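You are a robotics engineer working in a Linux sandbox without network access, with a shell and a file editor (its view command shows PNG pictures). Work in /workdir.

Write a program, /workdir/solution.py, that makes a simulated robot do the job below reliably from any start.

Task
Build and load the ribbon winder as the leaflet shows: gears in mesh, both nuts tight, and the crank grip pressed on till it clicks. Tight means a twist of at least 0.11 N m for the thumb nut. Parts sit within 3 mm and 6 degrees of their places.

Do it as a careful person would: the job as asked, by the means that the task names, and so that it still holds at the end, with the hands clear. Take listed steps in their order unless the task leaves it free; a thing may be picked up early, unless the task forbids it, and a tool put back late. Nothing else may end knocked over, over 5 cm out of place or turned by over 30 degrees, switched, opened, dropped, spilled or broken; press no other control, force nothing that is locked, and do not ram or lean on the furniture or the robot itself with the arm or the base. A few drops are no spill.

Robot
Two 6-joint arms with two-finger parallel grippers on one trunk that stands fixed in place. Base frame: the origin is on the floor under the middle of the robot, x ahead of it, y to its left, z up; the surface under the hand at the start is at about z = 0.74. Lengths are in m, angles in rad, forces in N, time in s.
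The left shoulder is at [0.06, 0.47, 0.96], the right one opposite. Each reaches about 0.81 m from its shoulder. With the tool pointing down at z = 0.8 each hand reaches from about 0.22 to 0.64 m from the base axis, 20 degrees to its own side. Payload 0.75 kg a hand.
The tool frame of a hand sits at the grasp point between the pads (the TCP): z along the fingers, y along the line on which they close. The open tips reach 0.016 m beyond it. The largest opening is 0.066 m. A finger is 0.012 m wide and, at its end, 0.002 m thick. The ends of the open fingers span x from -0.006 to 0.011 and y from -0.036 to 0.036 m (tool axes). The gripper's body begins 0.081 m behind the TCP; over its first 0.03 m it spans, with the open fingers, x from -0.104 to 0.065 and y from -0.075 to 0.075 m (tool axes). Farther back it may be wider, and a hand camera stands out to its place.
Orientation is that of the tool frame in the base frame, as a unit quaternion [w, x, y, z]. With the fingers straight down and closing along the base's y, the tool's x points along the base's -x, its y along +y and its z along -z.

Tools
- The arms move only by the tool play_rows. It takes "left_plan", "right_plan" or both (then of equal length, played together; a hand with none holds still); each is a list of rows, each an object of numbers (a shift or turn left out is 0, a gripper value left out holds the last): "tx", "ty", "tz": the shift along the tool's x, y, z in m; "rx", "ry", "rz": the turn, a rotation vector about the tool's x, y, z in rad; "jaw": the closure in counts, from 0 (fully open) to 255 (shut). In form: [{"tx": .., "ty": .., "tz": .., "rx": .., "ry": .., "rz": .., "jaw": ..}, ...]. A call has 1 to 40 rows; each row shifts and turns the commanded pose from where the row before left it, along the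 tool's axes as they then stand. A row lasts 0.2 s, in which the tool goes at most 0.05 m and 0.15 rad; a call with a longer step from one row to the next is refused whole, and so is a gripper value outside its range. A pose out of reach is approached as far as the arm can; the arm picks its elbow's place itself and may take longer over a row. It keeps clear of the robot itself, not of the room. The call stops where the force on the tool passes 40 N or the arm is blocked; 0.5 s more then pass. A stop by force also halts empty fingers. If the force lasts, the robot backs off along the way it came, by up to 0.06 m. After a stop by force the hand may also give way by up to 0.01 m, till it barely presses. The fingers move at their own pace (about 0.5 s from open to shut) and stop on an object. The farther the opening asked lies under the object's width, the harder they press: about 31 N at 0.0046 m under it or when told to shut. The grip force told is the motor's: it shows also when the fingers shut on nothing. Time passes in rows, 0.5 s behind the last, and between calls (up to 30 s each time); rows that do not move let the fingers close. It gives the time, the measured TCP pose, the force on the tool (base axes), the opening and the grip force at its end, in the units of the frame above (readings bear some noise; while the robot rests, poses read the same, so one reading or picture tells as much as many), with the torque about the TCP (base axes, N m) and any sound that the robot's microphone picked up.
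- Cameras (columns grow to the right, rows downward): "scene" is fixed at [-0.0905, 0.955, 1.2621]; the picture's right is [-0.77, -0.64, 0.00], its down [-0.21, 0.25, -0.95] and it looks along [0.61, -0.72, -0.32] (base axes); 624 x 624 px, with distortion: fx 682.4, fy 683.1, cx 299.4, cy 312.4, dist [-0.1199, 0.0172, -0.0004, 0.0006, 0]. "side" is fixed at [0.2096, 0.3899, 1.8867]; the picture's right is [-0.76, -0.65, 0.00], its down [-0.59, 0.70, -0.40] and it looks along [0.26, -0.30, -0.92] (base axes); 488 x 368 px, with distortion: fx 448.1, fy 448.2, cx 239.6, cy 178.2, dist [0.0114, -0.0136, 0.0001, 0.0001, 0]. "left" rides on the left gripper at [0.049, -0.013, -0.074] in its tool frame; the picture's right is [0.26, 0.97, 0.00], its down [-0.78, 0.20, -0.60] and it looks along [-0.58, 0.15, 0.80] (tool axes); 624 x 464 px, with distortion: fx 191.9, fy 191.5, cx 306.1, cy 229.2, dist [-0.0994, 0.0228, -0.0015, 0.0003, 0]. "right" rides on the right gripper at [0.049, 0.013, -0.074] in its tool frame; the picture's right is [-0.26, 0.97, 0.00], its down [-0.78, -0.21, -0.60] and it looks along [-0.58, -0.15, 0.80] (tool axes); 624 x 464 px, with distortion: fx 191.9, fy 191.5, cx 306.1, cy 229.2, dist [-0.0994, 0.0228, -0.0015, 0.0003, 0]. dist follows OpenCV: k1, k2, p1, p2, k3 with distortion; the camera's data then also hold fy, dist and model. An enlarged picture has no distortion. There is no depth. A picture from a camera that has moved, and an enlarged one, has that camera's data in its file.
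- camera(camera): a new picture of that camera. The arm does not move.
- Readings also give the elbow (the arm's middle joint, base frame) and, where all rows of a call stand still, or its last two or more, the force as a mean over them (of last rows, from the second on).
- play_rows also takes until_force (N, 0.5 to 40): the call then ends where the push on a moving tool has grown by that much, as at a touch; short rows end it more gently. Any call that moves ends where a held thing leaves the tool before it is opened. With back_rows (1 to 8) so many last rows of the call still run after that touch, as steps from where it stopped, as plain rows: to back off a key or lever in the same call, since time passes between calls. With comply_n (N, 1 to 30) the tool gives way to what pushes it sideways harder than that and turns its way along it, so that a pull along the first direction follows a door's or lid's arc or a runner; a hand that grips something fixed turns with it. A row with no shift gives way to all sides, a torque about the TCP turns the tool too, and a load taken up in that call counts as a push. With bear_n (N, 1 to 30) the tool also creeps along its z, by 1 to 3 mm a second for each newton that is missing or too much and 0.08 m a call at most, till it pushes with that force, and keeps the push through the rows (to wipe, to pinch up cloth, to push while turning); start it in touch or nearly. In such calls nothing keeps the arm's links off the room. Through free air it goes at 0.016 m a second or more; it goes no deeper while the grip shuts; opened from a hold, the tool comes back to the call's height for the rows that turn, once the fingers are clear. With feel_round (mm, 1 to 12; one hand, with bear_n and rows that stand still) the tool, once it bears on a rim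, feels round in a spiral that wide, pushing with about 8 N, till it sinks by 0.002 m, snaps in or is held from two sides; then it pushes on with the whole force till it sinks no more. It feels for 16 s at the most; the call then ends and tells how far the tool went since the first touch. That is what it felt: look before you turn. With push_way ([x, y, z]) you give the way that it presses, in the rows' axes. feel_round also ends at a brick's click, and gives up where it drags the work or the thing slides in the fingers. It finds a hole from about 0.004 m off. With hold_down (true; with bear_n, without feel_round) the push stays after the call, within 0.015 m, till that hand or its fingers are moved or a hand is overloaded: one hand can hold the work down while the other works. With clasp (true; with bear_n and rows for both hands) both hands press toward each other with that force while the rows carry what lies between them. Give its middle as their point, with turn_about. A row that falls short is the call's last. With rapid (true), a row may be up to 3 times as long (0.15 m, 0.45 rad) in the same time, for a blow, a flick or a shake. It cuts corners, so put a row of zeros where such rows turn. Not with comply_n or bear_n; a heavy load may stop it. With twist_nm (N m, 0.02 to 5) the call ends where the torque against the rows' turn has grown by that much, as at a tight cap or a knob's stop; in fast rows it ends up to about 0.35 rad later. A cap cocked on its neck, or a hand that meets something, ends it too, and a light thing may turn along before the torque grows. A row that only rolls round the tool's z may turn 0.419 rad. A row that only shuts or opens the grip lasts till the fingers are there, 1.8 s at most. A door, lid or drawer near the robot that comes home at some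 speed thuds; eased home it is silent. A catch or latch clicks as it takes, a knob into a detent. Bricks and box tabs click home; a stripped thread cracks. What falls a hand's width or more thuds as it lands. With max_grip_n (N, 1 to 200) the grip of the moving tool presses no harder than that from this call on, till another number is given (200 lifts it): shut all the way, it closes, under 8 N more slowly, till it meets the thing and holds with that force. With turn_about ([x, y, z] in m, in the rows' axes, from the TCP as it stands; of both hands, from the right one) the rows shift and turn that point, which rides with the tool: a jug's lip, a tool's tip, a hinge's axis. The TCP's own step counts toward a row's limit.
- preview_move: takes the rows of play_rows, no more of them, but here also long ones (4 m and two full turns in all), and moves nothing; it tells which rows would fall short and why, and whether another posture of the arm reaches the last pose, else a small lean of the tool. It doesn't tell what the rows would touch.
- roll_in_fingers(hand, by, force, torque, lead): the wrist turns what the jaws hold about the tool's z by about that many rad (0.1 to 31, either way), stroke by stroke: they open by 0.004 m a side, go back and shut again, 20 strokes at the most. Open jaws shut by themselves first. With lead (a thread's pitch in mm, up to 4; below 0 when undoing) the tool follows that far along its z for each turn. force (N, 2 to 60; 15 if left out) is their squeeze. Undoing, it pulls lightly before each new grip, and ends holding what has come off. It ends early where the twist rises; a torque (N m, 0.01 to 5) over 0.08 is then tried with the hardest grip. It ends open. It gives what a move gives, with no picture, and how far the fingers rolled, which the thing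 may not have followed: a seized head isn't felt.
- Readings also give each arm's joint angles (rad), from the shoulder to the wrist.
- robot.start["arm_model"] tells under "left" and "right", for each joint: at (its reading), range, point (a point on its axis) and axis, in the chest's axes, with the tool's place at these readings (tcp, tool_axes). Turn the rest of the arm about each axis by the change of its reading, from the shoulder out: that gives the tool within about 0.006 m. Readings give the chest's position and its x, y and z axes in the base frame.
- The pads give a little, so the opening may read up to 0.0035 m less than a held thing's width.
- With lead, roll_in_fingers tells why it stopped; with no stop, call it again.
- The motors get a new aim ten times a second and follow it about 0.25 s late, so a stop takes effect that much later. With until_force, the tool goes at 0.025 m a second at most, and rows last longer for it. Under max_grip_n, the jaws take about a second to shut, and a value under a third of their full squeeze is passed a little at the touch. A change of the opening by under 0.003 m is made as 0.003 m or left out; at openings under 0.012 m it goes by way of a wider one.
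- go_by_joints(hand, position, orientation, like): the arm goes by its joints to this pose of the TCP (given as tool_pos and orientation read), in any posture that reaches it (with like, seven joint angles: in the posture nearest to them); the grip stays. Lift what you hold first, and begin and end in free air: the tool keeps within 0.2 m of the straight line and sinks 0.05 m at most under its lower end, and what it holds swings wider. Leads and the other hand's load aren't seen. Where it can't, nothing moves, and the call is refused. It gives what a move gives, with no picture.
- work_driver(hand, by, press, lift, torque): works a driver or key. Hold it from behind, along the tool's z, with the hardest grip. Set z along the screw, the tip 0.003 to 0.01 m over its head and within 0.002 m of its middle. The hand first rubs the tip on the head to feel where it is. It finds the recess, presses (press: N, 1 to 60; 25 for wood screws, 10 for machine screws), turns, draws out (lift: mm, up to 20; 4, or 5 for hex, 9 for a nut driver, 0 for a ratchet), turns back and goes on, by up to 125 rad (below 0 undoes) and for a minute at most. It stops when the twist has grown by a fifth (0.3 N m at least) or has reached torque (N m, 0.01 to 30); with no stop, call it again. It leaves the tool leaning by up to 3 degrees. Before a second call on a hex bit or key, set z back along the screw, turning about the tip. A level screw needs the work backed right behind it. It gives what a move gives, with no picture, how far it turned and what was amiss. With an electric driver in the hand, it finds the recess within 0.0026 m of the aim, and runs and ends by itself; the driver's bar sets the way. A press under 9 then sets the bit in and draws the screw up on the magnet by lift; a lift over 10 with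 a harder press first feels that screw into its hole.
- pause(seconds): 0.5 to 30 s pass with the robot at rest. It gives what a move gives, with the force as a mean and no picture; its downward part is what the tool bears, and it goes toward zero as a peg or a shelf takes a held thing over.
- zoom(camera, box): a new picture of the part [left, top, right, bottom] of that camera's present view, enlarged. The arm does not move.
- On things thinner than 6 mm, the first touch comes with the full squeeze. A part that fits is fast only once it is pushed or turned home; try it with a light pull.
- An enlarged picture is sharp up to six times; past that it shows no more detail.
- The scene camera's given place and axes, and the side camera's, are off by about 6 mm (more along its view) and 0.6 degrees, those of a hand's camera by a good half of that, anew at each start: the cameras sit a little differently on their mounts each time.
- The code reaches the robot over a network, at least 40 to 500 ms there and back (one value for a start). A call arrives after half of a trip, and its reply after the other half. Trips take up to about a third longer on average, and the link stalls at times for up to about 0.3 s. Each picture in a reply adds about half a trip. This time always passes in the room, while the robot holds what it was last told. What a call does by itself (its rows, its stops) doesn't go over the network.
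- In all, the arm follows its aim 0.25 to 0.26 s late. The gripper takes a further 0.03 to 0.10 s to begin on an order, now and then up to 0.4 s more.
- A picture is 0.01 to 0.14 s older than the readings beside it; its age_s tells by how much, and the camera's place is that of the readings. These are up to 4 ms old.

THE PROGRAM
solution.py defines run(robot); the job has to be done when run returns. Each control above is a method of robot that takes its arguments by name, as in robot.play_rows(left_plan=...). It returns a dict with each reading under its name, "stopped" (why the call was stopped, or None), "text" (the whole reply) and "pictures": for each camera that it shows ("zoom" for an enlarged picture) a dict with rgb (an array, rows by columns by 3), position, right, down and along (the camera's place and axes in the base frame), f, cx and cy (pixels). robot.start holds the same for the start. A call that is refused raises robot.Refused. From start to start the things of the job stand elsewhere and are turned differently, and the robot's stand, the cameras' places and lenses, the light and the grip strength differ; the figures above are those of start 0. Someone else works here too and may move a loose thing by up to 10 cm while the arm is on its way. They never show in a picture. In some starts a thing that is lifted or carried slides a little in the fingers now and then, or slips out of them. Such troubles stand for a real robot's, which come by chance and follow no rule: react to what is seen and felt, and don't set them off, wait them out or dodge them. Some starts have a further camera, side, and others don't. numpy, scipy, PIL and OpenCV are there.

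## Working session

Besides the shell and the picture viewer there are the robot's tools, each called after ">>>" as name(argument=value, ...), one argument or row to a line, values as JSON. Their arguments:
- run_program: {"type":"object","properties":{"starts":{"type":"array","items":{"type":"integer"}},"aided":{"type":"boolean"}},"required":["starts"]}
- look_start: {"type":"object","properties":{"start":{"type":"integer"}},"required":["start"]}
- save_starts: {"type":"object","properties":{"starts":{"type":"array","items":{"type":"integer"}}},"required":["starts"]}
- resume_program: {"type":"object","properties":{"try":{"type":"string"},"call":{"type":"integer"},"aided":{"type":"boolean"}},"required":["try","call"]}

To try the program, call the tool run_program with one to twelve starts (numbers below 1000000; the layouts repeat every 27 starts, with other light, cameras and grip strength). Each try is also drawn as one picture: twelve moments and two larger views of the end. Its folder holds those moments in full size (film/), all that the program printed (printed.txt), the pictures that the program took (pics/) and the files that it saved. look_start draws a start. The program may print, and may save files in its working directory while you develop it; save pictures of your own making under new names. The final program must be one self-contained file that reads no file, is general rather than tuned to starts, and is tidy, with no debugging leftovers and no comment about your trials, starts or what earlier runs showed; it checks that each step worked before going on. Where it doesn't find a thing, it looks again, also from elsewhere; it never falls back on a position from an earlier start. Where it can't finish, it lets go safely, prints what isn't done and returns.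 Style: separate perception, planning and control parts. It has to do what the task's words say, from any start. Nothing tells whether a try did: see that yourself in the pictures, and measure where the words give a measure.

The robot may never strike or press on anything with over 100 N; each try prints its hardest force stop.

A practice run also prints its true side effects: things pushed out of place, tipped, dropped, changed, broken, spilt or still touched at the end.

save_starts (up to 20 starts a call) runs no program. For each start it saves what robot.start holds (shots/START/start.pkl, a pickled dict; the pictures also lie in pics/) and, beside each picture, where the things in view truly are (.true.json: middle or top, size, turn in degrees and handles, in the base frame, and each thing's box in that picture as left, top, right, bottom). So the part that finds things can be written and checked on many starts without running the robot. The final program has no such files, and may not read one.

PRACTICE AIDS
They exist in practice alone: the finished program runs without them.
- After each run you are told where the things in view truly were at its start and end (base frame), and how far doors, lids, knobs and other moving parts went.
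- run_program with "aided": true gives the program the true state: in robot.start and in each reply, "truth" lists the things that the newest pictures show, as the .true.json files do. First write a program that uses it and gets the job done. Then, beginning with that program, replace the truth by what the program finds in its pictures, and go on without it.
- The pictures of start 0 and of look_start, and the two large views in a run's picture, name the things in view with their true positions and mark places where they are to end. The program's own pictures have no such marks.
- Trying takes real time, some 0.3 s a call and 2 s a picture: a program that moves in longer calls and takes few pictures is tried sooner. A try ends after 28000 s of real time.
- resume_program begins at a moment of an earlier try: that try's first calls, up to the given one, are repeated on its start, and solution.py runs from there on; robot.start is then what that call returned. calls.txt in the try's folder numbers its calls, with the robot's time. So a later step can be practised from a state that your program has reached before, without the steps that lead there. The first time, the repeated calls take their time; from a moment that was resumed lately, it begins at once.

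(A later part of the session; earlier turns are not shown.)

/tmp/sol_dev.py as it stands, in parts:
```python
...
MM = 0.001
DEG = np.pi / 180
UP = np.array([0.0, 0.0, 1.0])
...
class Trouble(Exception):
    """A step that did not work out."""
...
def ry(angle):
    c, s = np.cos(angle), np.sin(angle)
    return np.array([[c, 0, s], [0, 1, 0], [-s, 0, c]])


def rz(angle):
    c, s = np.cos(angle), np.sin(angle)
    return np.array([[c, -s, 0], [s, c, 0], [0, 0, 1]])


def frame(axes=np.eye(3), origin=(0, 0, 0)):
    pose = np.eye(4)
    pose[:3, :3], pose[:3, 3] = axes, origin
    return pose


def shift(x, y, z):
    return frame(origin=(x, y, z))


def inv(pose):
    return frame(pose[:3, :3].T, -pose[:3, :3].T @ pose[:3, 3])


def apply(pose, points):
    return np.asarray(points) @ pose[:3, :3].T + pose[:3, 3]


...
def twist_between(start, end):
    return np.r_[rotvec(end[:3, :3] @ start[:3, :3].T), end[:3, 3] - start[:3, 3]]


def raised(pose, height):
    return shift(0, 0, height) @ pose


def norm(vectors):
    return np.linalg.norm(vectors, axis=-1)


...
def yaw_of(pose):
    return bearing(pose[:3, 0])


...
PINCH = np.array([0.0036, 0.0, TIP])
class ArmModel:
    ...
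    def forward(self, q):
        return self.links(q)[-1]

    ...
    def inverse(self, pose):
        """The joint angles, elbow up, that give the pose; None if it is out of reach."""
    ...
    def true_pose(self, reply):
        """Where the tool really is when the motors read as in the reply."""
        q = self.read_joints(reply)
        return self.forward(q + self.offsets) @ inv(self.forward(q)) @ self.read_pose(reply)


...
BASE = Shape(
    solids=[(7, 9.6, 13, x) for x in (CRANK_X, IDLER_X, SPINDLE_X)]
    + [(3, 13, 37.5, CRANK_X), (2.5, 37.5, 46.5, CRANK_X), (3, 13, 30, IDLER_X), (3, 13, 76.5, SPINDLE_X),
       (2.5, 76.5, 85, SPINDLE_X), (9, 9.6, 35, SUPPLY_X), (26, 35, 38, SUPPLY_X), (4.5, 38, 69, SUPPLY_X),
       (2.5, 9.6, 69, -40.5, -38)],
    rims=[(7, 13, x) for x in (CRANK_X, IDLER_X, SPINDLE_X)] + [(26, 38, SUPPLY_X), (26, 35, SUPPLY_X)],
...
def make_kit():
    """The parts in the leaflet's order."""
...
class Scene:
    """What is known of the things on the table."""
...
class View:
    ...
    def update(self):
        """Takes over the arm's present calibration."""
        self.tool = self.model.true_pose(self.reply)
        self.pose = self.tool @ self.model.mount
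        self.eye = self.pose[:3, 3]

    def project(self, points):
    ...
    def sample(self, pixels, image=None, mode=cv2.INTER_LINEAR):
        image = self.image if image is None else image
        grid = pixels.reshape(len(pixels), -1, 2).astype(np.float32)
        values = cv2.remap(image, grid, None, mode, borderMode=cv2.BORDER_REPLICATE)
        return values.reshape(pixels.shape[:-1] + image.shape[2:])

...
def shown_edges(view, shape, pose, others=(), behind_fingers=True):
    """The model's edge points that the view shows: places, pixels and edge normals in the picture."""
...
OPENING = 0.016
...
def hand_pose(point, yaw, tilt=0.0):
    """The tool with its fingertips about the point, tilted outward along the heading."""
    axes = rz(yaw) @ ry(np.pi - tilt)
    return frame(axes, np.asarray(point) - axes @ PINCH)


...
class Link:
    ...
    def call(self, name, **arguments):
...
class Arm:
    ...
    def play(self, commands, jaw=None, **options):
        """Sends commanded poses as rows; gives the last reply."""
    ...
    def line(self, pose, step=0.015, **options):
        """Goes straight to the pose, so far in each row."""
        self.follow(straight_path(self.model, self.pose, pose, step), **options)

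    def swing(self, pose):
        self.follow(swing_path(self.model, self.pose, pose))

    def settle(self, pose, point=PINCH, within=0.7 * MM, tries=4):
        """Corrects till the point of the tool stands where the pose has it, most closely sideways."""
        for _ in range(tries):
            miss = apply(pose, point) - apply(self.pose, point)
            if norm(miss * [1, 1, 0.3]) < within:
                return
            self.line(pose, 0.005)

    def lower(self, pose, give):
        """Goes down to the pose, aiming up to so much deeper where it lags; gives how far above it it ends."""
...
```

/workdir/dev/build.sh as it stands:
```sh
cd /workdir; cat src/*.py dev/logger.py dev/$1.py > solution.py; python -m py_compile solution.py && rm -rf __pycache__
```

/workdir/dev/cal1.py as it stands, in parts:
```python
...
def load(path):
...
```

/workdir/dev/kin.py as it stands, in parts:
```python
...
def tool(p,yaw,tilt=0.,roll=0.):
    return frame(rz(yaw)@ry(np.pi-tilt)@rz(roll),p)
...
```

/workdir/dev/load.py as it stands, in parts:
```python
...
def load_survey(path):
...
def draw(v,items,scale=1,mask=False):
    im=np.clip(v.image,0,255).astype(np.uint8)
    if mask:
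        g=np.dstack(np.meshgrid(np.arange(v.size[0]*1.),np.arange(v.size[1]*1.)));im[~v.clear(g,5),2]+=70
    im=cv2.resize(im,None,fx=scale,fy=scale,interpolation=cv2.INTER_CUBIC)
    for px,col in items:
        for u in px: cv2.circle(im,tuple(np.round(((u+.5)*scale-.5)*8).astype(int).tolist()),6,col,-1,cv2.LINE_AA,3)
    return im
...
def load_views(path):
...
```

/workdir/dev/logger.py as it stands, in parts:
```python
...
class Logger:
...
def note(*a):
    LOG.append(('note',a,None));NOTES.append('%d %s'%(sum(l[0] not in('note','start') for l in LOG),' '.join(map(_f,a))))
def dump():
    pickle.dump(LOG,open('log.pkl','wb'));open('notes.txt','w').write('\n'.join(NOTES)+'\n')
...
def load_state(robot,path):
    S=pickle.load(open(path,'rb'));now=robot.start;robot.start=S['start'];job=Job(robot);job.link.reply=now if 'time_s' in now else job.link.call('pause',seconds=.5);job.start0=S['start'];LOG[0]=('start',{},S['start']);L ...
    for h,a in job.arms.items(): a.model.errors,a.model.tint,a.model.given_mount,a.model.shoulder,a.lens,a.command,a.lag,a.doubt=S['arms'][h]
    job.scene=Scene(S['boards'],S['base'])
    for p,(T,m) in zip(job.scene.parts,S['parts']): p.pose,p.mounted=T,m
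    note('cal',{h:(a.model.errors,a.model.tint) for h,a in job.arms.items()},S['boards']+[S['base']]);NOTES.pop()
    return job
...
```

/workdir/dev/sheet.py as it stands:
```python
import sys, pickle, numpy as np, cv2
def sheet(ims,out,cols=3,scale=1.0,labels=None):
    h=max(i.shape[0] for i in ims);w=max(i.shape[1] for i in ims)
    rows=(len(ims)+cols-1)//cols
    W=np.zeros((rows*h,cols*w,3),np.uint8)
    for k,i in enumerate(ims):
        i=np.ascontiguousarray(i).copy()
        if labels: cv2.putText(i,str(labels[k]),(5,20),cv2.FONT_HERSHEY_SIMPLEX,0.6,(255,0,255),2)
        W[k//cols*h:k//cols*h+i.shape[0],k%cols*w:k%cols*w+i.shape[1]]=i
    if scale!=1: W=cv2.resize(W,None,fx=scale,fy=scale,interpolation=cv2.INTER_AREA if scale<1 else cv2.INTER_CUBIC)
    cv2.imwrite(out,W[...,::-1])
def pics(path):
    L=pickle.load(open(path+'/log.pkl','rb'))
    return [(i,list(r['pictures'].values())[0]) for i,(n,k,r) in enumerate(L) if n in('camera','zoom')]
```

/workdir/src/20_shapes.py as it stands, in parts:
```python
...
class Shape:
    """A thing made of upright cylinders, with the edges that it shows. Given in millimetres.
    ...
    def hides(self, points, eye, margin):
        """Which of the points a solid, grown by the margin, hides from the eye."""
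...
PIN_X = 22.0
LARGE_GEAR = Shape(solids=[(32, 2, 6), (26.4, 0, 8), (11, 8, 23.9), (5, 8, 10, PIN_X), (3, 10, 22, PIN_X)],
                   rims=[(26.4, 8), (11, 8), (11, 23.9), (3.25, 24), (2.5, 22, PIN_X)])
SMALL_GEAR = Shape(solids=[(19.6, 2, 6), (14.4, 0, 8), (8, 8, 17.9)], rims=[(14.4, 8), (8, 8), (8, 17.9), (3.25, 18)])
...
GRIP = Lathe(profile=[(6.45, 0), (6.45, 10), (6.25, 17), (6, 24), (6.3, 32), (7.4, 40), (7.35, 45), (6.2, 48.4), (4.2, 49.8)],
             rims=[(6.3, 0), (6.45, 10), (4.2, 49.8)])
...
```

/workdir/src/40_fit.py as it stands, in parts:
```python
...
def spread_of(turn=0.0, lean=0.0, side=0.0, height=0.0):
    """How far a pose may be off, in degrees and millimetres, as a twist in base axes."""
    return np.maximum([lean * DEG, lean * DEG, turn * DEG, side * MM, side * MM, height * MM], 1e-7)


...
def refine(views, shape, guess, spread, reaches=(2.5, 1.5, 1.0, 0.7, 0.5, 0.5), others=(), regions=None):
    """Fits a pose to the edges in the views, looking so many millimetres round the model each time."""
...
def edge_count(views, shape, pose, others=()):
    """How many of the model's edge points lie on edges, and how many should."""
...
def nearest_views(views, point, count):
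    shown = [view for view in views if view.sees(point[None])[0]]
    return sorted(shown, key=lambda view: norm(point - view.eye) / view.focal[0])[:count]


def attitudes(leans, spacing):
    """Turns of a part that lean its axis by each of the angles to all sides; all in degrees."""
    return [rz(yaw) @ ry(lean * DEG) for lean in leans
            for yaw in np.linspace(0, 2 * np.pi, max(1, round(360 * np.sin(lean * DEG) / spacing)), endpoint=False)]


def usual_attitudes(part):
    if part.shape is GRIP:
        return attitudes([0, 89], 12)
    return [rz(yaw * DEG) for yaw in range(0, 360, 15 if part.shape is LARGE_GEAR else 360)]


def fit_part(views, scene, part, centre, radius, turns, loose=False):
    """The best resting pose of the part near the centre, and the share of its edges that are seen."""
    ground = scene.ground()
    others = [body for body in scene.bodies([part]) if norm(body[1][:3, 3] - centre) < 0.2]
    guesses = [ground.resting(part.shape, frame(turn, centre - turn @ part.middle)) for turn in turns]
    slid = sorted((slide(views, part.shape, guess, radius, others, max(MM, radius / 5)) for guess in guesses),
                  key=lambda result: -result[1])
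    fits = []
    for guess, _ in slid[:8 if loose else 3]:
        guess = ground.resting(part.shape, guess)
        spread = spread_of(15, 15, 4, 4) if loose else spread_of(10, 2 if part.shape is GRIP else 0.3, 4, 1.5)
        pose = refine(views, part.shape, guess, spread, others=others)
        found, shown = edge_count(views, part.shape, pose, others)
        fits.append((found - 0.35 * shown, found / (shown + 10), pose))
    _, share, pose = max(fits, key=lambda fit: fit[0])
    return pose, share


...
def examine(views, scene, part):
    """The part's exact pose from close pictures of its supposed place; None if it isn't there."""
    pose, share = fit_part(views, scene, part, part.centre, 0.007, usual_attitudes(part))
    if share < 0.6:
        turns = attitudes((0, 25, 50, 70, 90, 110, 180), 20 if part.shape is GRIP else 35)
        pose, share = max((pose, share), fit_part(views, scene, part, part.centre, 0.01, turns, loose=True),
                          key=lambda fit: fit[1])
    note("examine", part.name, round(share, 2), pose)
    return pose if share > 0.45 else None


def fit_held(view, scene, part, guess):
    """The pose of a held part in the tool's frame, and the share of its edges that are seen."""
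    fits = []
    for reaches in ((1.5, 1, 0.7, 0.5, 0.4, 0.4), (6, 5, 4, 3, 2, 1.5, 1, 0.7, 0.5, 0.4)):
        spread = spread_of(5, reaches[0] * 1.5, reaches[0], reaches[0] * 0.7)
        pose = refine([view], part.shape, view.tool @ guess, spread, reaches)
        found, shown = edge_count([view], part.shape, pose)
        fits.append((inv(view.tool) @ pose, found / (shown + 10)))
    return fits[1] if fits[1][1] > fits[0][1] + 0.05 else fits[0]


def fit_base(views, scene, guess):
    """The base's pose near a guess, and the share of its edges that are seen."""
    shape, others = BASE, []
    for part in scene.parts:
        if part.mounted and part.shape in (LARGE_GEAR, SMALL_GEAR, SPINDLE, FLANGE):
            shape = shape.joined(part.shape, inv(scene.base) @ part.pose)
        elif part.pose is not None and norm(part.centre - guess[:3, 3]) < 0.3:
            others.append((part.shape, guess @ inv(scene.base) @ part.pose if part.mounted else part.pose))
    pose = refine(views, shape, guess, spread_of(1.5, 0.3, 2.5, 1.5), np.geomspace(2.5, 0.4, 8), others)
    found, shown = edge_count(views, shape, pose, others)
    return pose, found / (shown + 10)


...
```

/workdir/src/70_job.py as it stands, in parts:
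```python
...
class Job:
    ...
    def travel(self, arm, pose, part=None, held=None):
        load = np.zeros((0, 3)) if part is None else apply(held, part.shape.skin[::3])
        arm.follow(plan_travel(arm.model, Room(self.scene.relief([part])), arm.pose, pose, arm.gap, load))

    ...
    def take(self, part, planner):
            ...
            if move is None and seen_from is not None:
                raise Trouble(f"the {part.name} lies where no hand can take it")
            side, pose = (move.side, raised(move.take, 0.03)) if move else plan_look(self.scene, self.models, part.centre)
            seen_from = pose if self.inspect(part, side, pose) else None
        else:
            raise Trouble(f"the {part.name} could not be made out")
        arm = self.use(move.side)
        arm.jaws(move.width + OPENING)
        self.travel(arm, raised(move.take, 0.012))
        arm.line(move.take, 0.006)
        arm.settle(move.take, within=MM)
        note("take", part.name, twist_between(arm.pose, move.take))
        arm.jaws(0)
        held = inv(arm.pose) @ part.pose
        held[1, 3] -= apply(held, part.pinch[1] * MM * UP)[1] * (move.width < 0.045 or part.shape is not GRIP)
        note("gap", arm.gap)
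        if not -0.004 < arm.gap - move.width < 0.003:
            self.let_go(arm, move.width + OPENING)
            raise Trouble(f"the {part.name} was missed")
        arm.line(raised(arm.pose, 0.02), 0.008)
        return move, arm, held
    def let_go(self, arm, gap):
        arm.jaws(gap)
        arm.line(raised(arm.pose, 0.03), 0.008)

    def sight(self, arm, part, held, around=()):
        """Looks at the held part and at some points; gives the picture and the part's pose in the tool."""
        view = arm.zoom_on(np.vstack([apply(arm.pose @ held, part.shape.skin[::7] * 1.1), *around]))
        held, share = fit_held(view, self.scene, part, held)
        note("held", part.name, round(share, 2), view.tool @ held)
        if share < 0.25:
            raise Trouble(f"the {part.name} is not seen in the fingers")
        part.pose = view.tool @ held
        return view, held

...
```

```bash
cd /workdir; cat > dev/show.py <<'E'
# show.py run [first_call last_call]: overlays of each fit on its picture
from load import *
def shots(path,lo=0,hi=9999,kinds=('examine','held','base','check')):
    M,V,poses,L=load_views(path);kit={p.name:p for p in make_kit()};ims=[];lab=[];calls=np.cumsum([l[0] not in('note','start') for l in L])
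    for v in V:
        if not lo<=calls[v.i]<=hi: continue
        items=[];name=''
        for n,a,r in L[v.i+1:]:
            if n!='note': break
            if a[0] in kinds:
                T=[x for x in a if isinstance(x,np.ndarray) and x.shape==(4,4)]
                if T: items.append((shown_edges(v,BASE if a[0]=='base' else kit[a[1]].shape,T[0])[1],(255,0,255) if a[0]=='base' else (0,255,0)));name+=a[0]+' '
        if items or lo>0: ims.append(draw(v,items));lab.append('%d %s'%(calls[v.i],name))
    return ims,lab
if __name__=='__main__':
    a=sys.argv;ims,lab=shots(a[1],*map(int,a[2:4]));n=len(ims);c=1 if n==1 else 2 if n<=4 else 3 if n<=9 else 4
    sheet(ims,'/tmp/a.png',c,float(a[4]) if len(a)>4 else min(1,2.3/c),lab)
E
python dev/show.py runs/011_start1 59 80
```

```text
(no output)
```

View /tmp/a.png

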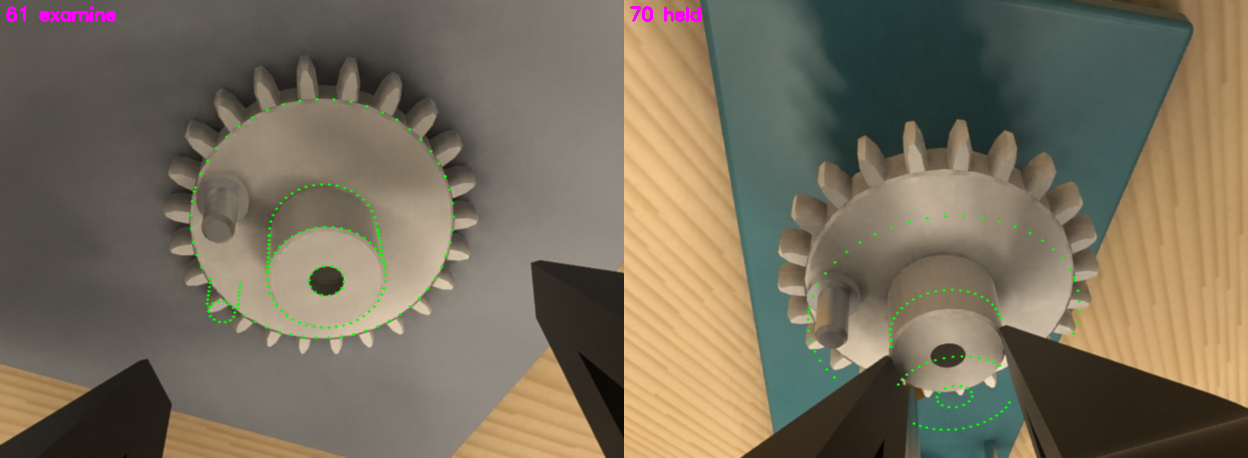

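```bash
cd /workdir; tail -12 runs/011_start1/calls.txt | cut -c1-150; cat > dev/t.py <<'E'
from load import *
M,V,poses,L=load_views('runs/011_start1');n=0
for nm,a,r in L:
    if nm in('note','start'): continue
    n+=1
    if n>=61:
        t=[(x['centre'],x.get('tilt')) for x in r.get('truth',[]) if x['name']=='large gear']
        if 'time_s' in r: print(n,nm,r['time_s'],apply(M['right'].true_pose(r),PINCH)/MM,r['right_finger_gap'],r['right_gripper_force'],r['right_wrist_force'],t)
        else: print(n,nm,t)
E
python dev/t.py; ls runs/011_start1/film
```

```text
59 121.5 s play_rows
60 125.0 s play_rows
61 125.2 s zoom
62 127.2 s play_rows
63 130.7 s play_rows
64 132.7 s play_rows
65 134.6 s play_rows
66 136.5 s play_rows
67 137.6 s play_rows
68 139.9 s play_rows
69 145.1 s play_rows
70 145.2 s zoom
61 zoom [([0.615, -0.205, 0.766], 0)]
62 play_rows 127.2 [ 609.1  -207.85  793.63] 0.0378 0.2 [8.1, 3.7, 0.4] [([0.615, -0.205, 0.766], 0)]
63 play_rows 130.7 [ 609.94 -209.2   783.95] 0.0378 0.1 [-8.5, -2.9, -1.1] [([0.615, -0.205, 0.766], 0)]
64 play_rows 132.7 [ 611.69 -208.93  776.81] 0.0382 0.2 [1.4, 0.6, 3.1] [([0.615, -0.205, 0.766], 0)]
65 play_rows 134.6 [ 611.63 -208.9   776.79] 0.0382 0.6 [-6.8, -4.6, 4.0] [([0.615, -0.205, 0.766], 0)]
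66 play_rows 136.5 [ 609.96 -208.23  771.12] 0.0382 0.2 [-6.6, -4.5, 2.3] [([0.613, -0.207, 0.766], 0)]
67 play_rows 137.6 [ 609.69 -207.86  771.12] 0.0207 27.6 [-4.1, -2.0, 0.4] [([0.612, -0.205, 0.766], 0)]
68 play_rows 139.9 [ 604.63 -208.74  775.36] 0.0207 27.8 [3.0, 2.2, -3.0] [([0.607, -0.205, 0.77], 2)]
69 play_rows 145.1 [332.26 -78.62 809.97] 0.0207 28.1 [-0.8, -1.6, -1.6] [([0.336, -0.078, 0.798], 1)]
70 zoom [([0.336, -0.078, 0.798], 1)]
00_0s.png
01_12s.png
02_30s.png
03_37s.png
04_54s.png
05_74s.png
06_88s.png
07_99s.png
08_112s.png
09_119s.png
10_135s.png
11_145s.png
```

View /workdir/runs/011_start1/film.png

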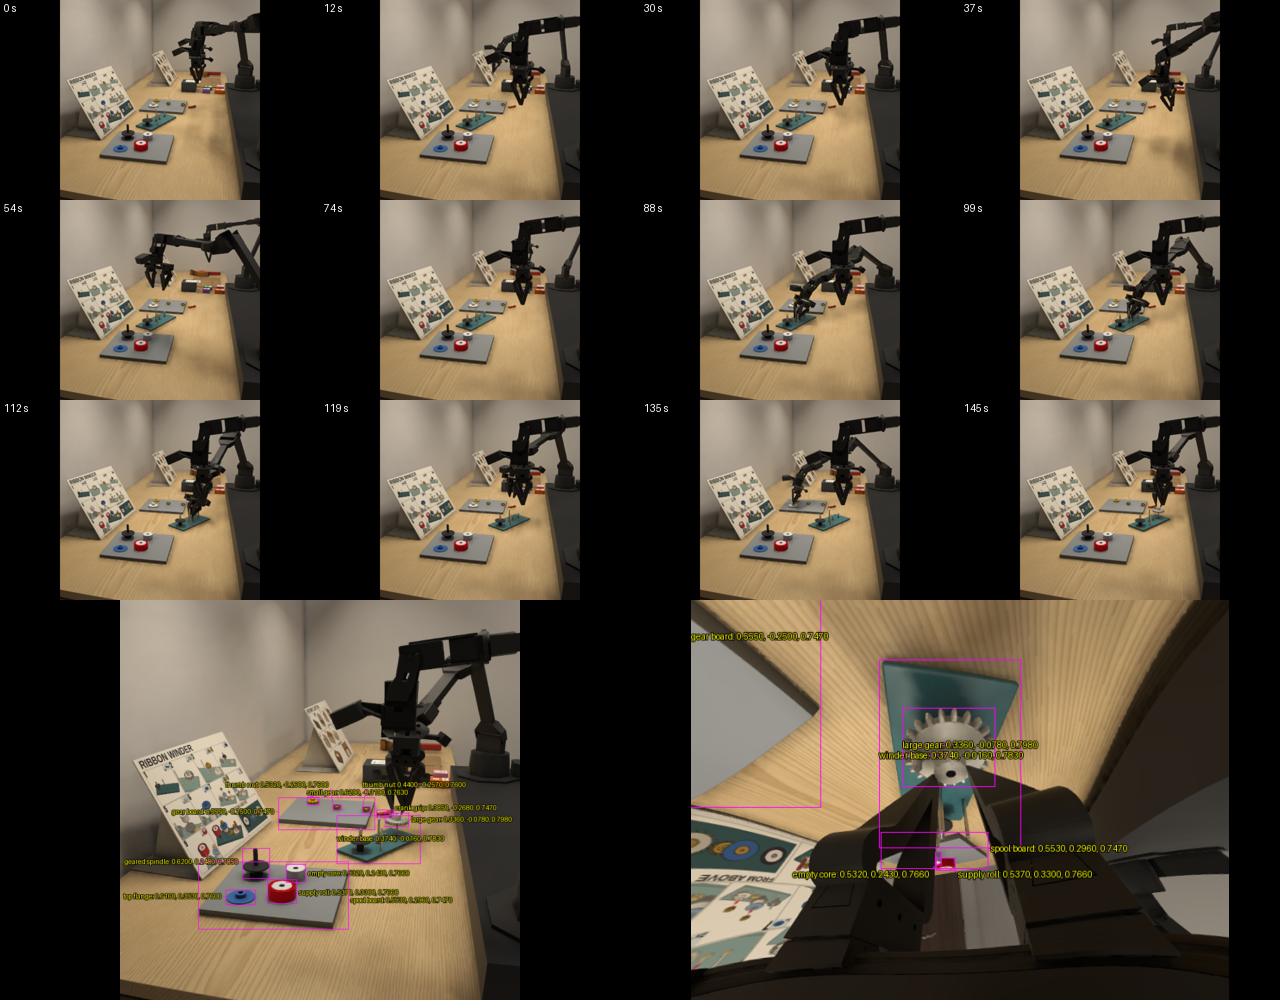

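```bash
cd /workdir; python - <<'E'
s=open('src/20_shapes.py').read()
s=s.replace("rims=[(26.4, 8), (11, 8), (11, 23.9), (3.25, 24), (2.5, 22, PIN_X)])","rims=[(26.4, 8), (11, 8), (11, 23.9), (3.25, 24)])\nPIN = Shape(solids=[(4.6, 8, 10), (3, 10, 22)], rims=[(4.6, 8), (4.6, 10), (3, 10), (3, 21), (2.2, 22)], step=1)")
s=s.replace("(5, 8, 10, PIN_X), (3, 10, 22, PIN_X)]","(4.6, 8, 10, PIN_X), (3, 10, 22, PIN_X)]")
open('src/20_shapes.py','w').write(s)
s=open('src/40_fit.py').read()
s=s.replace('''    if part.shape is GRIP:
        return attitudes([0, 89], 12)
    return [rz(yaw * DEG) for yaw in range(0, 360, 15 if part.shape is LARGE_GEAR else 360)]
''','''    return attitudes([0, 89] if part.shape is GRIP else [0], 12)


def turned_to_pin(views, gear, others=()):
    """The large gear's pose, turned about its axis till the pin's edges agree with those on the gear's smooth face."""
    merits = []
    turns = [gear @ frame(rz(angle)) for angle in np.arange(0, 360, 2) * DEG]
    for pose in turns:
        merits.append(0)
        for view in views:
            points, pixels, normals = shown_edges(view, PIN, pose @ shift(PIN_X * MM, 0, 0), [(HUB, gear), *others])
            local, eye = apply(inv(gear), points), apply(inv(gear), view.eye)
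            behind = norm((local + (local - eye) * (local[:, 2:] - 8 * MM) / (eye[2] - local[:, 2:]))[:, :2])
            on_face = (behind < 25.5 * MM) & ~HUB.hides(local + 2 * (local - eye) * [1, 1, 1] * 0.1, eye, MM)
            if on_face.any():
                across = sum(view.sample(pixels[on_face], gradient) * normal[:, None]
                             for gradient, normal in zip(view.gradients, normals[on_face].T))
                merits[-1] += (np.minimum(norm(across) / 1.5, 1) - 0.45).sum()
    return turns[np.argmax(merits)], max(merits)
''')
open('src/40_fit.py','w').write(s)
s=open('src/20_shapes.py').read()
s=s.replace("PIN = Shape(","HUB = Shape(solids=[(11, 8, 23.9)], rims=[(11, 23.9)])\nPIN = Shape(")
open('src/20_shapes.py','w').write(s)
E
cat > dev/t.py <<'E'
from load import *
ims=[];lab=[]
def go(v,c,sc,held=False):
    p=sc.parts[0];T,sh=fit_part([v],sc,p,c,.012,usual_attitudes(p)) if not held else (refine([v],p.shape,c,spread_of(0,3,4,3),(4,3,2,1,1,.5,.5)),0)
    t=time.time();T,m=turned_to_pin([v],T);print(round(sh,2),round(m,1),round(yaw_of(T)/DEG),time.time()-t)
    u=np.int32(v.project(T[None,:3,3]+[0,0,.012])[0]);im=draw(v,[(shown_edges(v,PIN,T@shift(.022,0,0),[(HUB,T)])[1],(0,255,0))]);ims.append(im[max(0,u[1]-180):u[1]+180,max(0,u[0]-200):u[0]+200])
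for p in('runs/008_start1','runs/008_start4'):
    M,V,poses,L=load_views(p);sc=Scene(poses[:2],poses[2])
    for v in V:
        if v.tag and v.tag[:2]==('part','large gear'): go(v,v.tag[2],sc)
M,V,poses,L=load_views('runs/011_start1');sc=Scene(poses[:2],poses[2]);go(V[-2],np.array([.609,-.209,.767]),sc);go(V[-1],shift(.3325,-.079,.787),sc,True)
sheet(ims,'/tmp/a.png',3)
D=pickle.load(open('dev/cal007.pkl','rb'));S=pickle.load(open('dev/scenes007.pkl','rb'))
for k in (0,1,2,3,4,5,7,8,9,10):
    M,V,F,th=load_survey('runs/007_start%d'%k)
    for h in M: M[h].errors,M[h].tint=D[k][0][h]
    for v in V: v.update()
    T=S[k][2][0];T,m=turned_to_pin(nearest_views(V,T[:3,3],3),T);print(k,round(yaw_of(T)/DEG),th['large gear'][0]['yaw'],round(m))
E
python dev/t.py
```

```text
0.6 28.2 -93 0.17586803436279297
0.6 31.1 -92 0.18231606483459473
0.59 24.8 -92 0.1545884609222412
0.59 28.3 -90 0.16106796264648438
0.57 18.5 -91 0.16588616371154785
0 17.9 -30 0.1467289924621582
0 -66 -57.0 72
1 -95 -90.0 100
2 -88 9.0 65
3 -97 -89.0 90
4 -88 -90.0 99
5 -101 -91.0 104
7 -113 -107.0 113
8 82 77.0 81
9 99 95.0 97
10 99 95.0 112
```

View /tmp/a.png

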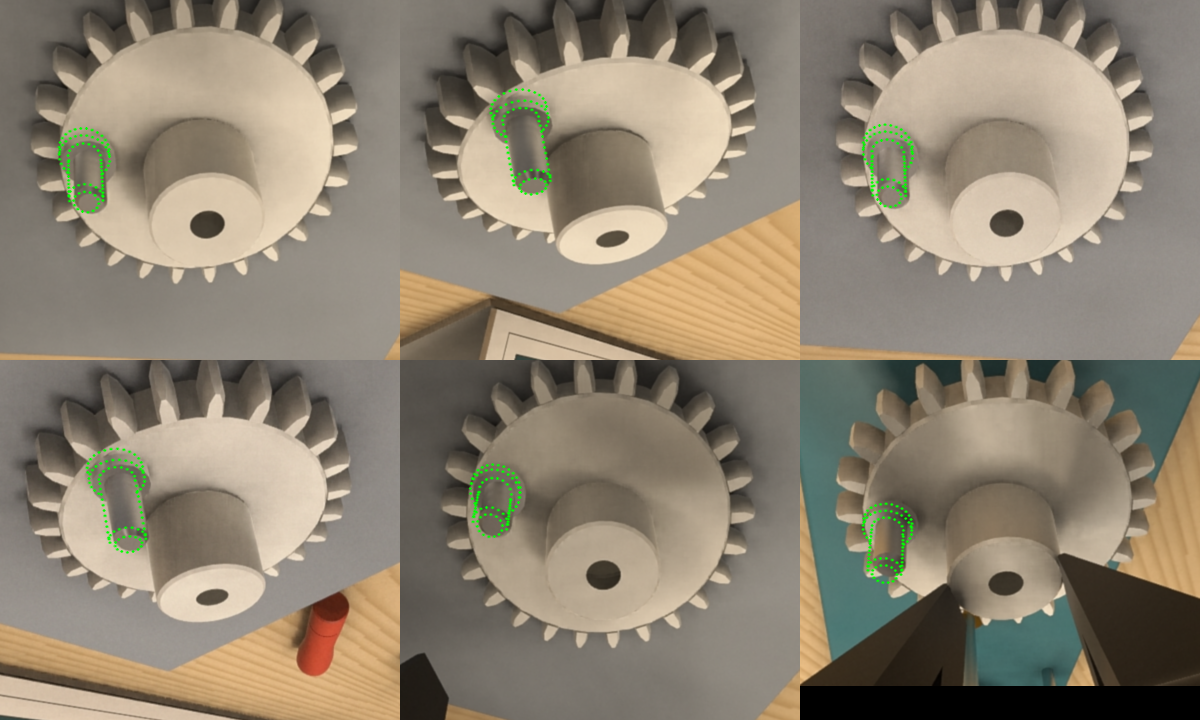

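```bash
cd /workdir; python - <<'E'
s=open('src/40_fit.py').read()
s=s.replace("on_face = (behind < 25.5 * MM) & ~HUB.hides(local + 2 * (local - eye) * [1, 1, 1] * 0.1, eye, MM)","on_face = behind < 25.5 * MM")
s=s.replace("    return turns[np.argmax(merits)], max(merits)","    return turns[np.argmax(merits)]")
s=s.replace('''    _, share, pose = max(fits, key=lambda fit: fit[0])
    return pose, share''','''    _, share, pose = max(fits, key=lambda fit: fit[0])
    return turned_to_pin(views, pose, others) if part.shape is LARGE_GEAR else pose, share''')
s=s.replace("    if share < 0.6:\n        turns","    if share < 0.55:\n        turns")
a=s.index("def fit_held");b=s.index("def fit_base")
s=s[:a]+'''def fit_held(view, part, held):
    """The pose of a held part in the tool's frame, and the share of its edges that are seen."""
    def fitted(guess, reach):
        spread = spread_of(1, 1.5 * reach, reach, 0.7 * reach)
        pose = refine([view], part.shape, view.tool @ guess, spread, np.geomspace(reach, 0.4, 7))
        found, shown = edge_count([view], part.shape, pose)
        return inv(view.tool) @ pose, found / (shown + 10)

    first = fitted(held, 1.5)
    if first[1] > 0.55:
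        return first
    down, pivot = -UP @ view.tool[:3, :3], shift(*PINCH)
    slid = [shift(*(down * drop * MM)) @ pivot @ frame(ry(turn * DEG)) @ inv(pivot) @ held
            for drop in (-3, 0, 3, 6, 10, 14) for turn in (0, -12, 12, -25, 25)]
    best = max((fitted(guess, 3) for guess in slid), key=lambda fit: fit[1])
    return best if best[1] > first[1] + 0.05 else first


'''+s[b:]
open('src/40_fit.py','w').write(s)
s=open('src/70_job.py').read()
s=s.replace('''        self.travel(arm, raised(move.take, 0.012))
        arm.line(move.take, 0.006)
        arm.settle(move.take, within=MM)
        note("take", part.name, twist_between(arm.pose, move.take))
''','''        above = raised(move.take, apply(part.pose, part.shape.skin)[:, 2].max() - apply(move.take, PINCH)[2] + 0.004)
        self.travel(arm, above)
        arm.settle(above, within=MM)
        blocked = arm.lower(move.take, 0.004) > 0.003
        note("take", part.name, twist_between(arm.pose, move.take))
        if blocked:
            self.let_go(arm, move.width + OPENING)
            raise Trouble(f"the fingers did not get down to the {part.name}")
''').replace("fit_held(view, self.scene, part, held)","fit_held(view, part, held)")
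open('src/70_job.py','w').write(s)
E
sh dev/build.sh e8
```

```text
(no output)
```

>>> run_program(
  starts=[1],
  aided=true,
)

```text
start 1: the program ran to its end; ended at 321 s after 156 calls; force stops 0; side effects: none; picture: runs/012_start1/film.png
truly, at the start (base frame, m): winder base middle [0.545, 0.011, 0.783], turned -114.0 degrees; large gear middle [0.615, -0.205, 0.766], turned -90.0 degrees; small gear middle [0.62, -0.31, 0.763], turned -90.0 degrees; geared spindle middle [0.62, 0.248, 0.785], turned -88.0 degrees; empty core middle [0.532, 0.243, 0.766], turned -96.0 degrees; top flange middle [0.616, 0.353, 0.76], turned -88.0 degrees; supply roll middle [0.537, 0.33, 0.766], turned -104.0 degrees; thumb nut middle [0.44, -0.257, 0.76], turned -3.0 degrees; thumb nut middle [0.532, -0.26, 0.76], turned -123.0 degrees; crank grip middle [0.385, -0.268, 0.747], turned -176.0 degrees; gear board middle [0.555, -0.25, 0.747], turned -90.0 degrees; spool board middle [0.553, 0.296, 0.747], turned -88.0 degrees
truly, at the end (base frame, m): winder base middle [0.376, -0.015, 0.783], turned -124.0 degrees; large gear middle [0.336, -0.075, 0.765], turned -79.0 degrees; small gear middle [0.363, -0.035, 0.762], turned -45.0 degrees; geared spindle middle [0.395, -0.027, 0.842], turned -125.0 degrees; empty core middle [0.533, 0.243, 0.766], turned -94.0 degrees; top flange middle [0.616, 0.353, 0.76], turned -88.0 degrees; supply roll middle [0.537, 0.33, 0.766], turned -104.0 degrees; thumb nut middle [0.44, -0.257, 0.76], turned -3.0 degrees; thumb nut middle [0.532, -0.26, 0.76], turned -123.0 degrees; crank grip middle [0.385, -0.268, 0.747], turned -176.0 degrees; spool board middle [0.553, 0.296, 0.747], turned -88.0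 degrees; winder leaflet middle [0.818, 0.059, 0.873], turned -94.0 degrees; hair clip box middle [0.31, -0.655, 0.756], turned -90.0 degrees; shipping label middle [0.415, -0.7, 0.815], turned -90.0 degrees; satin petal box middle [0.21, -0.655, 0.755], turned -91.0 degrees; label feeder middle [0.441, -0.7, 0.777], turned -90.0 degrees
Traceback (most recent call last):
  File "solution.py", line 1728, in run
    for p in job.scene.parts[:5]: job.mount(p);save_state(job,p.name.split()[0])
                                  ~~~~~~~~~^^^
  File "solution.py", line 1681, in mount
    arm, width, held, seated, rise = self.offer(part)
                                     ~~~~~~~~~~^^^^^^
  File "solution.py", line 1666, in offer
    move, arm, held = self.take(part, planner)
                      ~~~~~~~~~^^^^^^^^^^^^^^^
  File "solution.py", line 1581, in take
    raise Trouble(f"the {part.name} was missed")
<run_path>.Trouble: the empty core was missed
```

```bash
cd /workdir; grep -v haul runs/012_start1/notes.txt
```

```text
30 state survey
34 base 0.77 <540.9 7.9 739.9 y-114 l0.3>
36 gap 0.0059
55 base 0.79 <372.8 -17.7 741.0 y-124 l0.3>
55 state base
58 examine large gear 0.59 <609.1 -208.9 755.5 y-92 l0.2>
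66 take large gear (-0.1 0.0 -0.1|0.3 -0.4 3.8)
67 gap 0.0207
70 held large gear 0.54 <333.4 -78.6 802.6 y-76 l0.3>
70 base 0.78 <373.0 -17.5 739.7 y-124 l0.3> (0.1 -0.0 0.4|0.2 0.2 -1.3)
75 offer [0.6 0.1 3.6]
77 lower 28 [-1.6 -0.1 24.5] [0.8 -0.2 0.5]
79 lower 9 [-0.6 -0.5 4.5] [-1.9 -5.4 -1.4]
81 lower -1 [-0.8 -0.3 -0.5] [-3.0 -3.5 4.1]
84 state large
87 examine small gear 0.73 <614.2 -313.5 754.2 y0 l0.1>
93 take small gear (-0.1 -0.1 0.0|0.5 -0.5 1.0)
94 gap 0.0148
97 held small gear 0.64 <360.7 -38.1 781.7 y44 l0.4>
97 base 0.65 <372.4 -18.0 740.0 y-124 l0.0> (0.1 -0.3 -0.1|-0.6 -0.5 0.3)
102 offer [1.1 0.2 2.8]
103 lower 11 [0.7 0.2 11.2] [-2.4 -4.0 -1.4]
104 lower 9 [0.2 0.2 9.6] [0.0 1.2 -0.6]
109 lower -1 [-0.5 0.3 -0.2] [-5.8 -8.8 9.6]
112 state small
116 examine geared spindle 0.7 <617.2 244.4 755.2 y0 l0.3>
121 take geared spindle (0.3 0.1 0.0|-0.2 1.8 0.9)
122 gap 0.009
125 held geared spindle 0.71 <377.5 -11.4 839.1 y-28 l1.3>
125 base 0.59 <373.2 -17.3 740.3 y-124 l0.3> (-0.2 0.2 -0.1|0.8 0.7 0.4)
130 offer [-0.1 1.0 3.1]
133 lower 66 [2.0 7.0 71.6] [2.4 -3.6 7.0]
135 lower 47 [5.2 15.5 70.1] [5.0 -6.7 15.9]
137 lower 9 [10.9 29.6 62.9] [4.0 -3.8 23.9]
139 lower -1 [11.7 29.4 42.8] [9.8 -14.1 17.5]
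142 state geared
145 examine empty core 0.6 <530.3 239.6 753.7 y0 l1.5>
153 take empty core (0.3 0.2 -0.0|-1.7 0.9 0.8)
154 gap 0.0234
```

```bash
cd /workdir; python dev/show.py runs/012_start1 68 160; cat > dev/trace.py <<'E'
from load import *
M,V,poses,L=load_views(sys.argv[1]);lo,hi=map(int,sys.argv[2:4]);n=0;h=sys.argv[4];name=sys.argv[5] if len(sys.argv)>5 else None
for nm,a,r in L:
    if nm in('note','start'): continue
    n+=1
    if lo<=n<=hi and 'time_s' in r:
        t=[(*x['centre'],x.get('yaw'),x.get('tilt')) for x in r.get('truth',[]) if x['name']==name];T=M[h].true_pose(r)
        print(n,nm[:5],r['time_s'],np.round(apply(T,PINCH)/MM,1),'%.1f'%(np.arccos(-T[2,2])/DEG),r[h+'_finger_gap'],r[h+'_gripper_force'],r[h+'_wrist_force'],*t,r['stopped'] or '')
E
python dev/trace.py runs/012_start1 124 134 left 'geared spindle';python dev/trace.py runs/012_start1 146 156 left 'empty core'
```

```text
124 play_ 251.5 [377.5 -12.7 882.6] 20.3 0.009 27.7 [-4.6, 6.5, -2.1] (0.381, -0.01, 0.87, -116.0, 1) 
126 play_ 254.1 [378.  -12.9 872. ] 19.6 0.009 27.5 [-2.0, 4.6, -1.6] (0.381, -0.01, 0.859, -116.0, 1) 
127 play_ 255.6 [378.6 -13.9 872.5] 19.9 0.009 27.2 [0.2, -0.4, -0.9] (0.382, -0.011, 0.86, -116.0, 0) 
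128 play_ 257.1 [379.  -14.1 872.1] 20.2 0.009 27.9 [1.7, -2.9, -0.6] (0.382, -0.011, 0.86, -116.0, 0) 
129 play_ 258.6 [379.6 -13.4 871.9] 20.0 0.009 27.8 [0.6, 0.3, -0.8] (0.383, -0.011, 0.859, -116.0, 0) 
130 play_ 260.1 [378.8 -13.5 871.9] 19.9 0.009 28.2 [-3.1, 3.9, -1.5] (0.382, -0.01, 0.859, -116.0, 0) 
131 play_ 262.3 [380.4 -15.7 868.8] 20.7 0.009 28.3 [2.1, -3.5, 6.7] (0.383, -0.013, 0.856, -117.0, 1) 
132 play_ 264.7 [382.2 -17.9 868.5] 21.6 0.009 27.9 [4.5, -6.5, 6.4] (0.384, -0.014, 0.856, -117.0, 4) 
133 play_ 267.0 [381.9 -17.7 868.5] 21.5 0.009 28.2 [2.4, -3.6, 7.0] (0.384, -0.014, 0.856, -117.0, 4) 
134 play_ 269.9 [384.6 -21.4 867.3] 23.2 0.009 27.7 [2.4, -3.6, 11.6] (0.386, -0.017, 0.856, -118.0, 7) 
146 play_ 303.8 [527.  236.4 797.5] 9.8 0.0569 0.1 [-4.7, 2.3, -1.5] (0.532, 0.243, 0.766, -96.0, 0) 
147 play_ 306.5 [529.1 237.8 781.3] 9.4 0.0569 0.0 [2.9, -1.4, -0.7] (0.532, 0.243, 0.766, -96.0, 0) 
148 play_ 308.0 [529.5 239.3 782.2] 9.4 0.0569 0.0 [-1.6, 1.4, -1.2] (0.532, 0.243, 0.766, -96.0, 0) 
149 play_ 309.5 [529.7 238.1 782.7] 9.5 0.0569 0.0 [-3.0, 1.5, -1.1] (0.532, 0.243, 0.766, -96.0, 0) 
150 play_ 311.0 [529.7 238.3 782.3] 9.4 0.0569 0.1 [0.4, 0.2, -0.3] (0.532, 0.243, 0.766, -96.0, 0) 
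151 play_ 312.5 [531.1 237.1 782.8] 9.8 0.0569 0.0 [-0.7, -0.2, -0.3] (0.532, 0.243, 0.766, -96.0, 0) 
152 play_ 315.0 [531.2 237.5 768.1] 9.6 0.0569 0.0 [2.7, -1.5, 0.3] (0.532, 0.243, 0.766, -96.0, 0) 
153 play_ 316.5 [532.4 238.1 766.5] 9.9 0.0569 0.0 [5.4, -2.4, -0.9] (0.532, 0.243, 0.766, -96.0, 0) 
154 play_ 317.6 [532.8 238.7 766.8] 10.0 0.0234 27.9 [5.5, -2.2, 0.9] (0.533, 0.243, 0.768, -94.0, 1) 
155 play_ 318.6 [531.8 239.1 766.5] 9.7 0.0569 0.1 [-0.6, 0.2, -1.1] (0.533, 0.243, 0.766, -94.0, 0) 
156 play_ 320.9 [532.2 238.4 795.5] 9.7 0.0569 0.1 [1.4, -1.7, -1.3] (0.533, 0.243, 0.766, -94.0, 0) 
```

View /tmp/a.png

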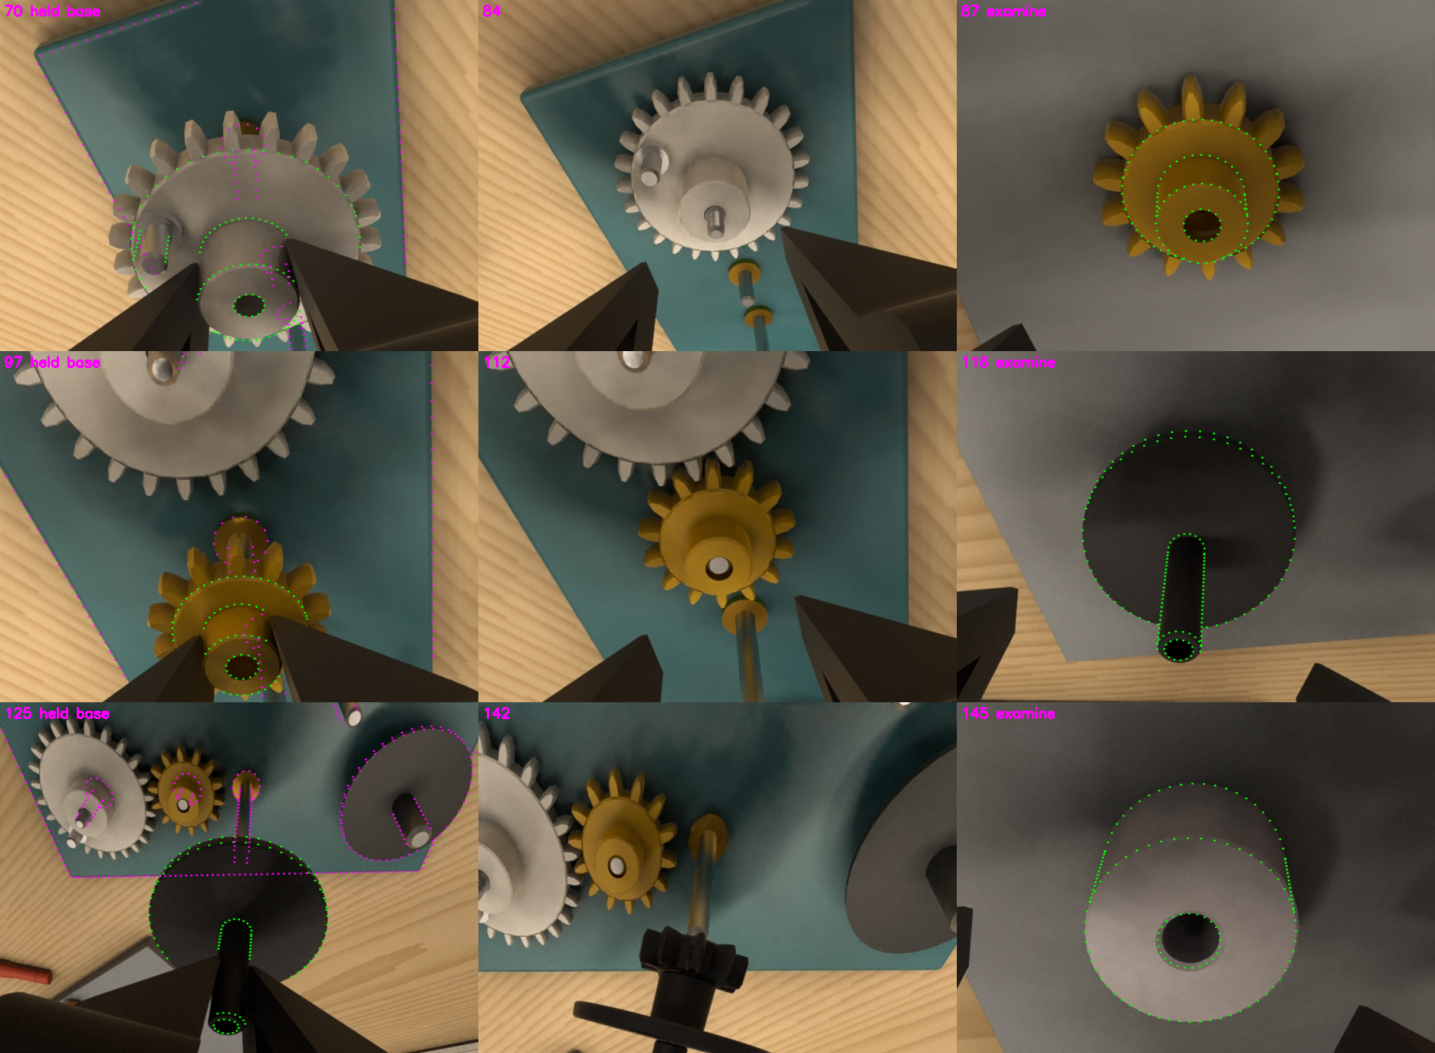

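```bash
cd /workdir; cat dev/e7.py; cat dev/t3.py | head -20; cat dev/cmds.py
```

```text
def run(robot):
    robot=Logger(robot)
    try:
        link=Link(robot);arms={h:Arm(link,h) for h in SIDES}
        arms['left'].swing(hand_pose([0.3,0.45,1.0],0));a=arms['right']
        T=hand_pose([.34,-.06,.85],1.0);a.swing(T);C=a.command.copy();q=a.model.inverse(C)
        for j in range(6):
            d=JOINT_DRAG[j];robot.note('joint',j)
            for s in [.5,1,1.5,2,2.5,3,2.5,2,1.5,1,.5,0,-.5,-1,-1.5,-1,-.5,0]:
                a.play([a.model.forward(q+np.eye(6)[j]*s*d)]*2)
        robot.note('still')
        for i in range(6): a.play([C]*2)
    finally: robot.dump()
from load import *
D=pickle.load(open('/tmp/D.pkl','rb'))
G={'grav':(range(0,6),.005),'dir':(range(6,12),.003),'shoulder':(range(12,15),.003),'len':(range(15,18),.002),'scale':(range(18,24),.01),'f':([24],.01),'c':([25,26],1),'k':([27],.01)}
for use in([],['edge'],*[['edge',g] for g in G],['edge','shoulder','dir'],['edge']+list(G)):
    X=[];c=[];Z=[]
    for p,R,b,err,poses,truth in D:
        s=np.full(R.shape[1],1e-9);s[:34]=np.r_[ERROR_SPREAD[:6],[.1*DEG]*3,[.1*MM]*3,ERROR_SPREAD[:6],[.1*DEG]*3,[.1*MM]*3,[.5,.1,.1]*3,.01]
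        for g in use:
            if g=='edge': s[94:99]=.002;s[99]=.3
            else:
                for k in G[g][0]: s[34+k]=s[64+k]=G[g][1]
        A=R*s/.7;x=s*np.linalg.solve(A.T@A+np.eye(len(s)),A.T@b/.7);c.append(np.std(b-R@x));X.append(x);Z.append(poses[0][2,3]+x[33]-.74)
    X=np.array(X);print(use,'rms %.3f'%np.mean(c),'z %.1f +- %.1f'%(np.mean(Z)*1e3,np.std(Z)*1e3))
    if use==['edge'] or len(use)>4: print('   ',X[:,94:100].mean(0)*1e3,X[:,94:100].std(0)*1e3)
    if len(use)==2:
        i=np.array(G[use[1]][0]);Y=np.r_[X[:,34+i],X[:,64+i]]*1e3;print('    ',Y.mean(0),Y.std(0))
from load import *
def commands(path,h):
    L=pickle.load(open(path+'/log.pkl','rb'));m=ArmModel(h,L[0][2]);C=m.forward(np.array(L[0][2]['arm_model'][h]['at'])[[0,1,3,4,5,6]]*m.signs);out=[]
    for n,a,r in L:
        if n=='play_rows' and h+'_plan' in a:
            Q=[m.inverse(C)]
            for w in a[h+'_plan']:
                C=C@frame(rot([w.get(k,0) for k in('rx','ry','rz')]),[w.get(k,0) for k in('tx','ty','tz')]);Q.append(m.inverse(C))
            if r['stopped']: break
            out.append((np.array(Q),m.read_joints(r),r))
    return m,out
```

```bash
cd /workdir; cat > dev/e9.py <<'E'
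def run(robot):
    robot=Logger(robot)
    try:
        job=load_state(robot,'/workdir/runs/012_start1/state_small.pkl');a=job.arms['right']
        a.swing(hand_pose([.38,-.03,.87],1.0,.2));q=a.model.inverse(a.command)
        for j,d,st in((0,.003,.001),(1,.02,.001),(2,.005,.002)):
            note('joint',j);s=0
            seq=[]
            for sg in(1,-1,1):
                s+=sg*(d*(.7 if not seq else 1.5));seq.append(s)
                for i in range(12): s+=sg*(st if j!=1 or i>6 else .0025);seq.append(s)
            for s in seq: a.play([a.model.forward(q+np.eye(6)[j]*s)])
            note('still');job.link.call('pause',seconds=3);job.link.call('pause',seconds=3)
            q[j]+=s-d;a.play([a.model.forward(q)])
    except Exception:
        import traceback;print(traceback.format_exc()[-700:])
    finally: dump()
E
sh dev/build.sh e9
```

```text
(no output)
```

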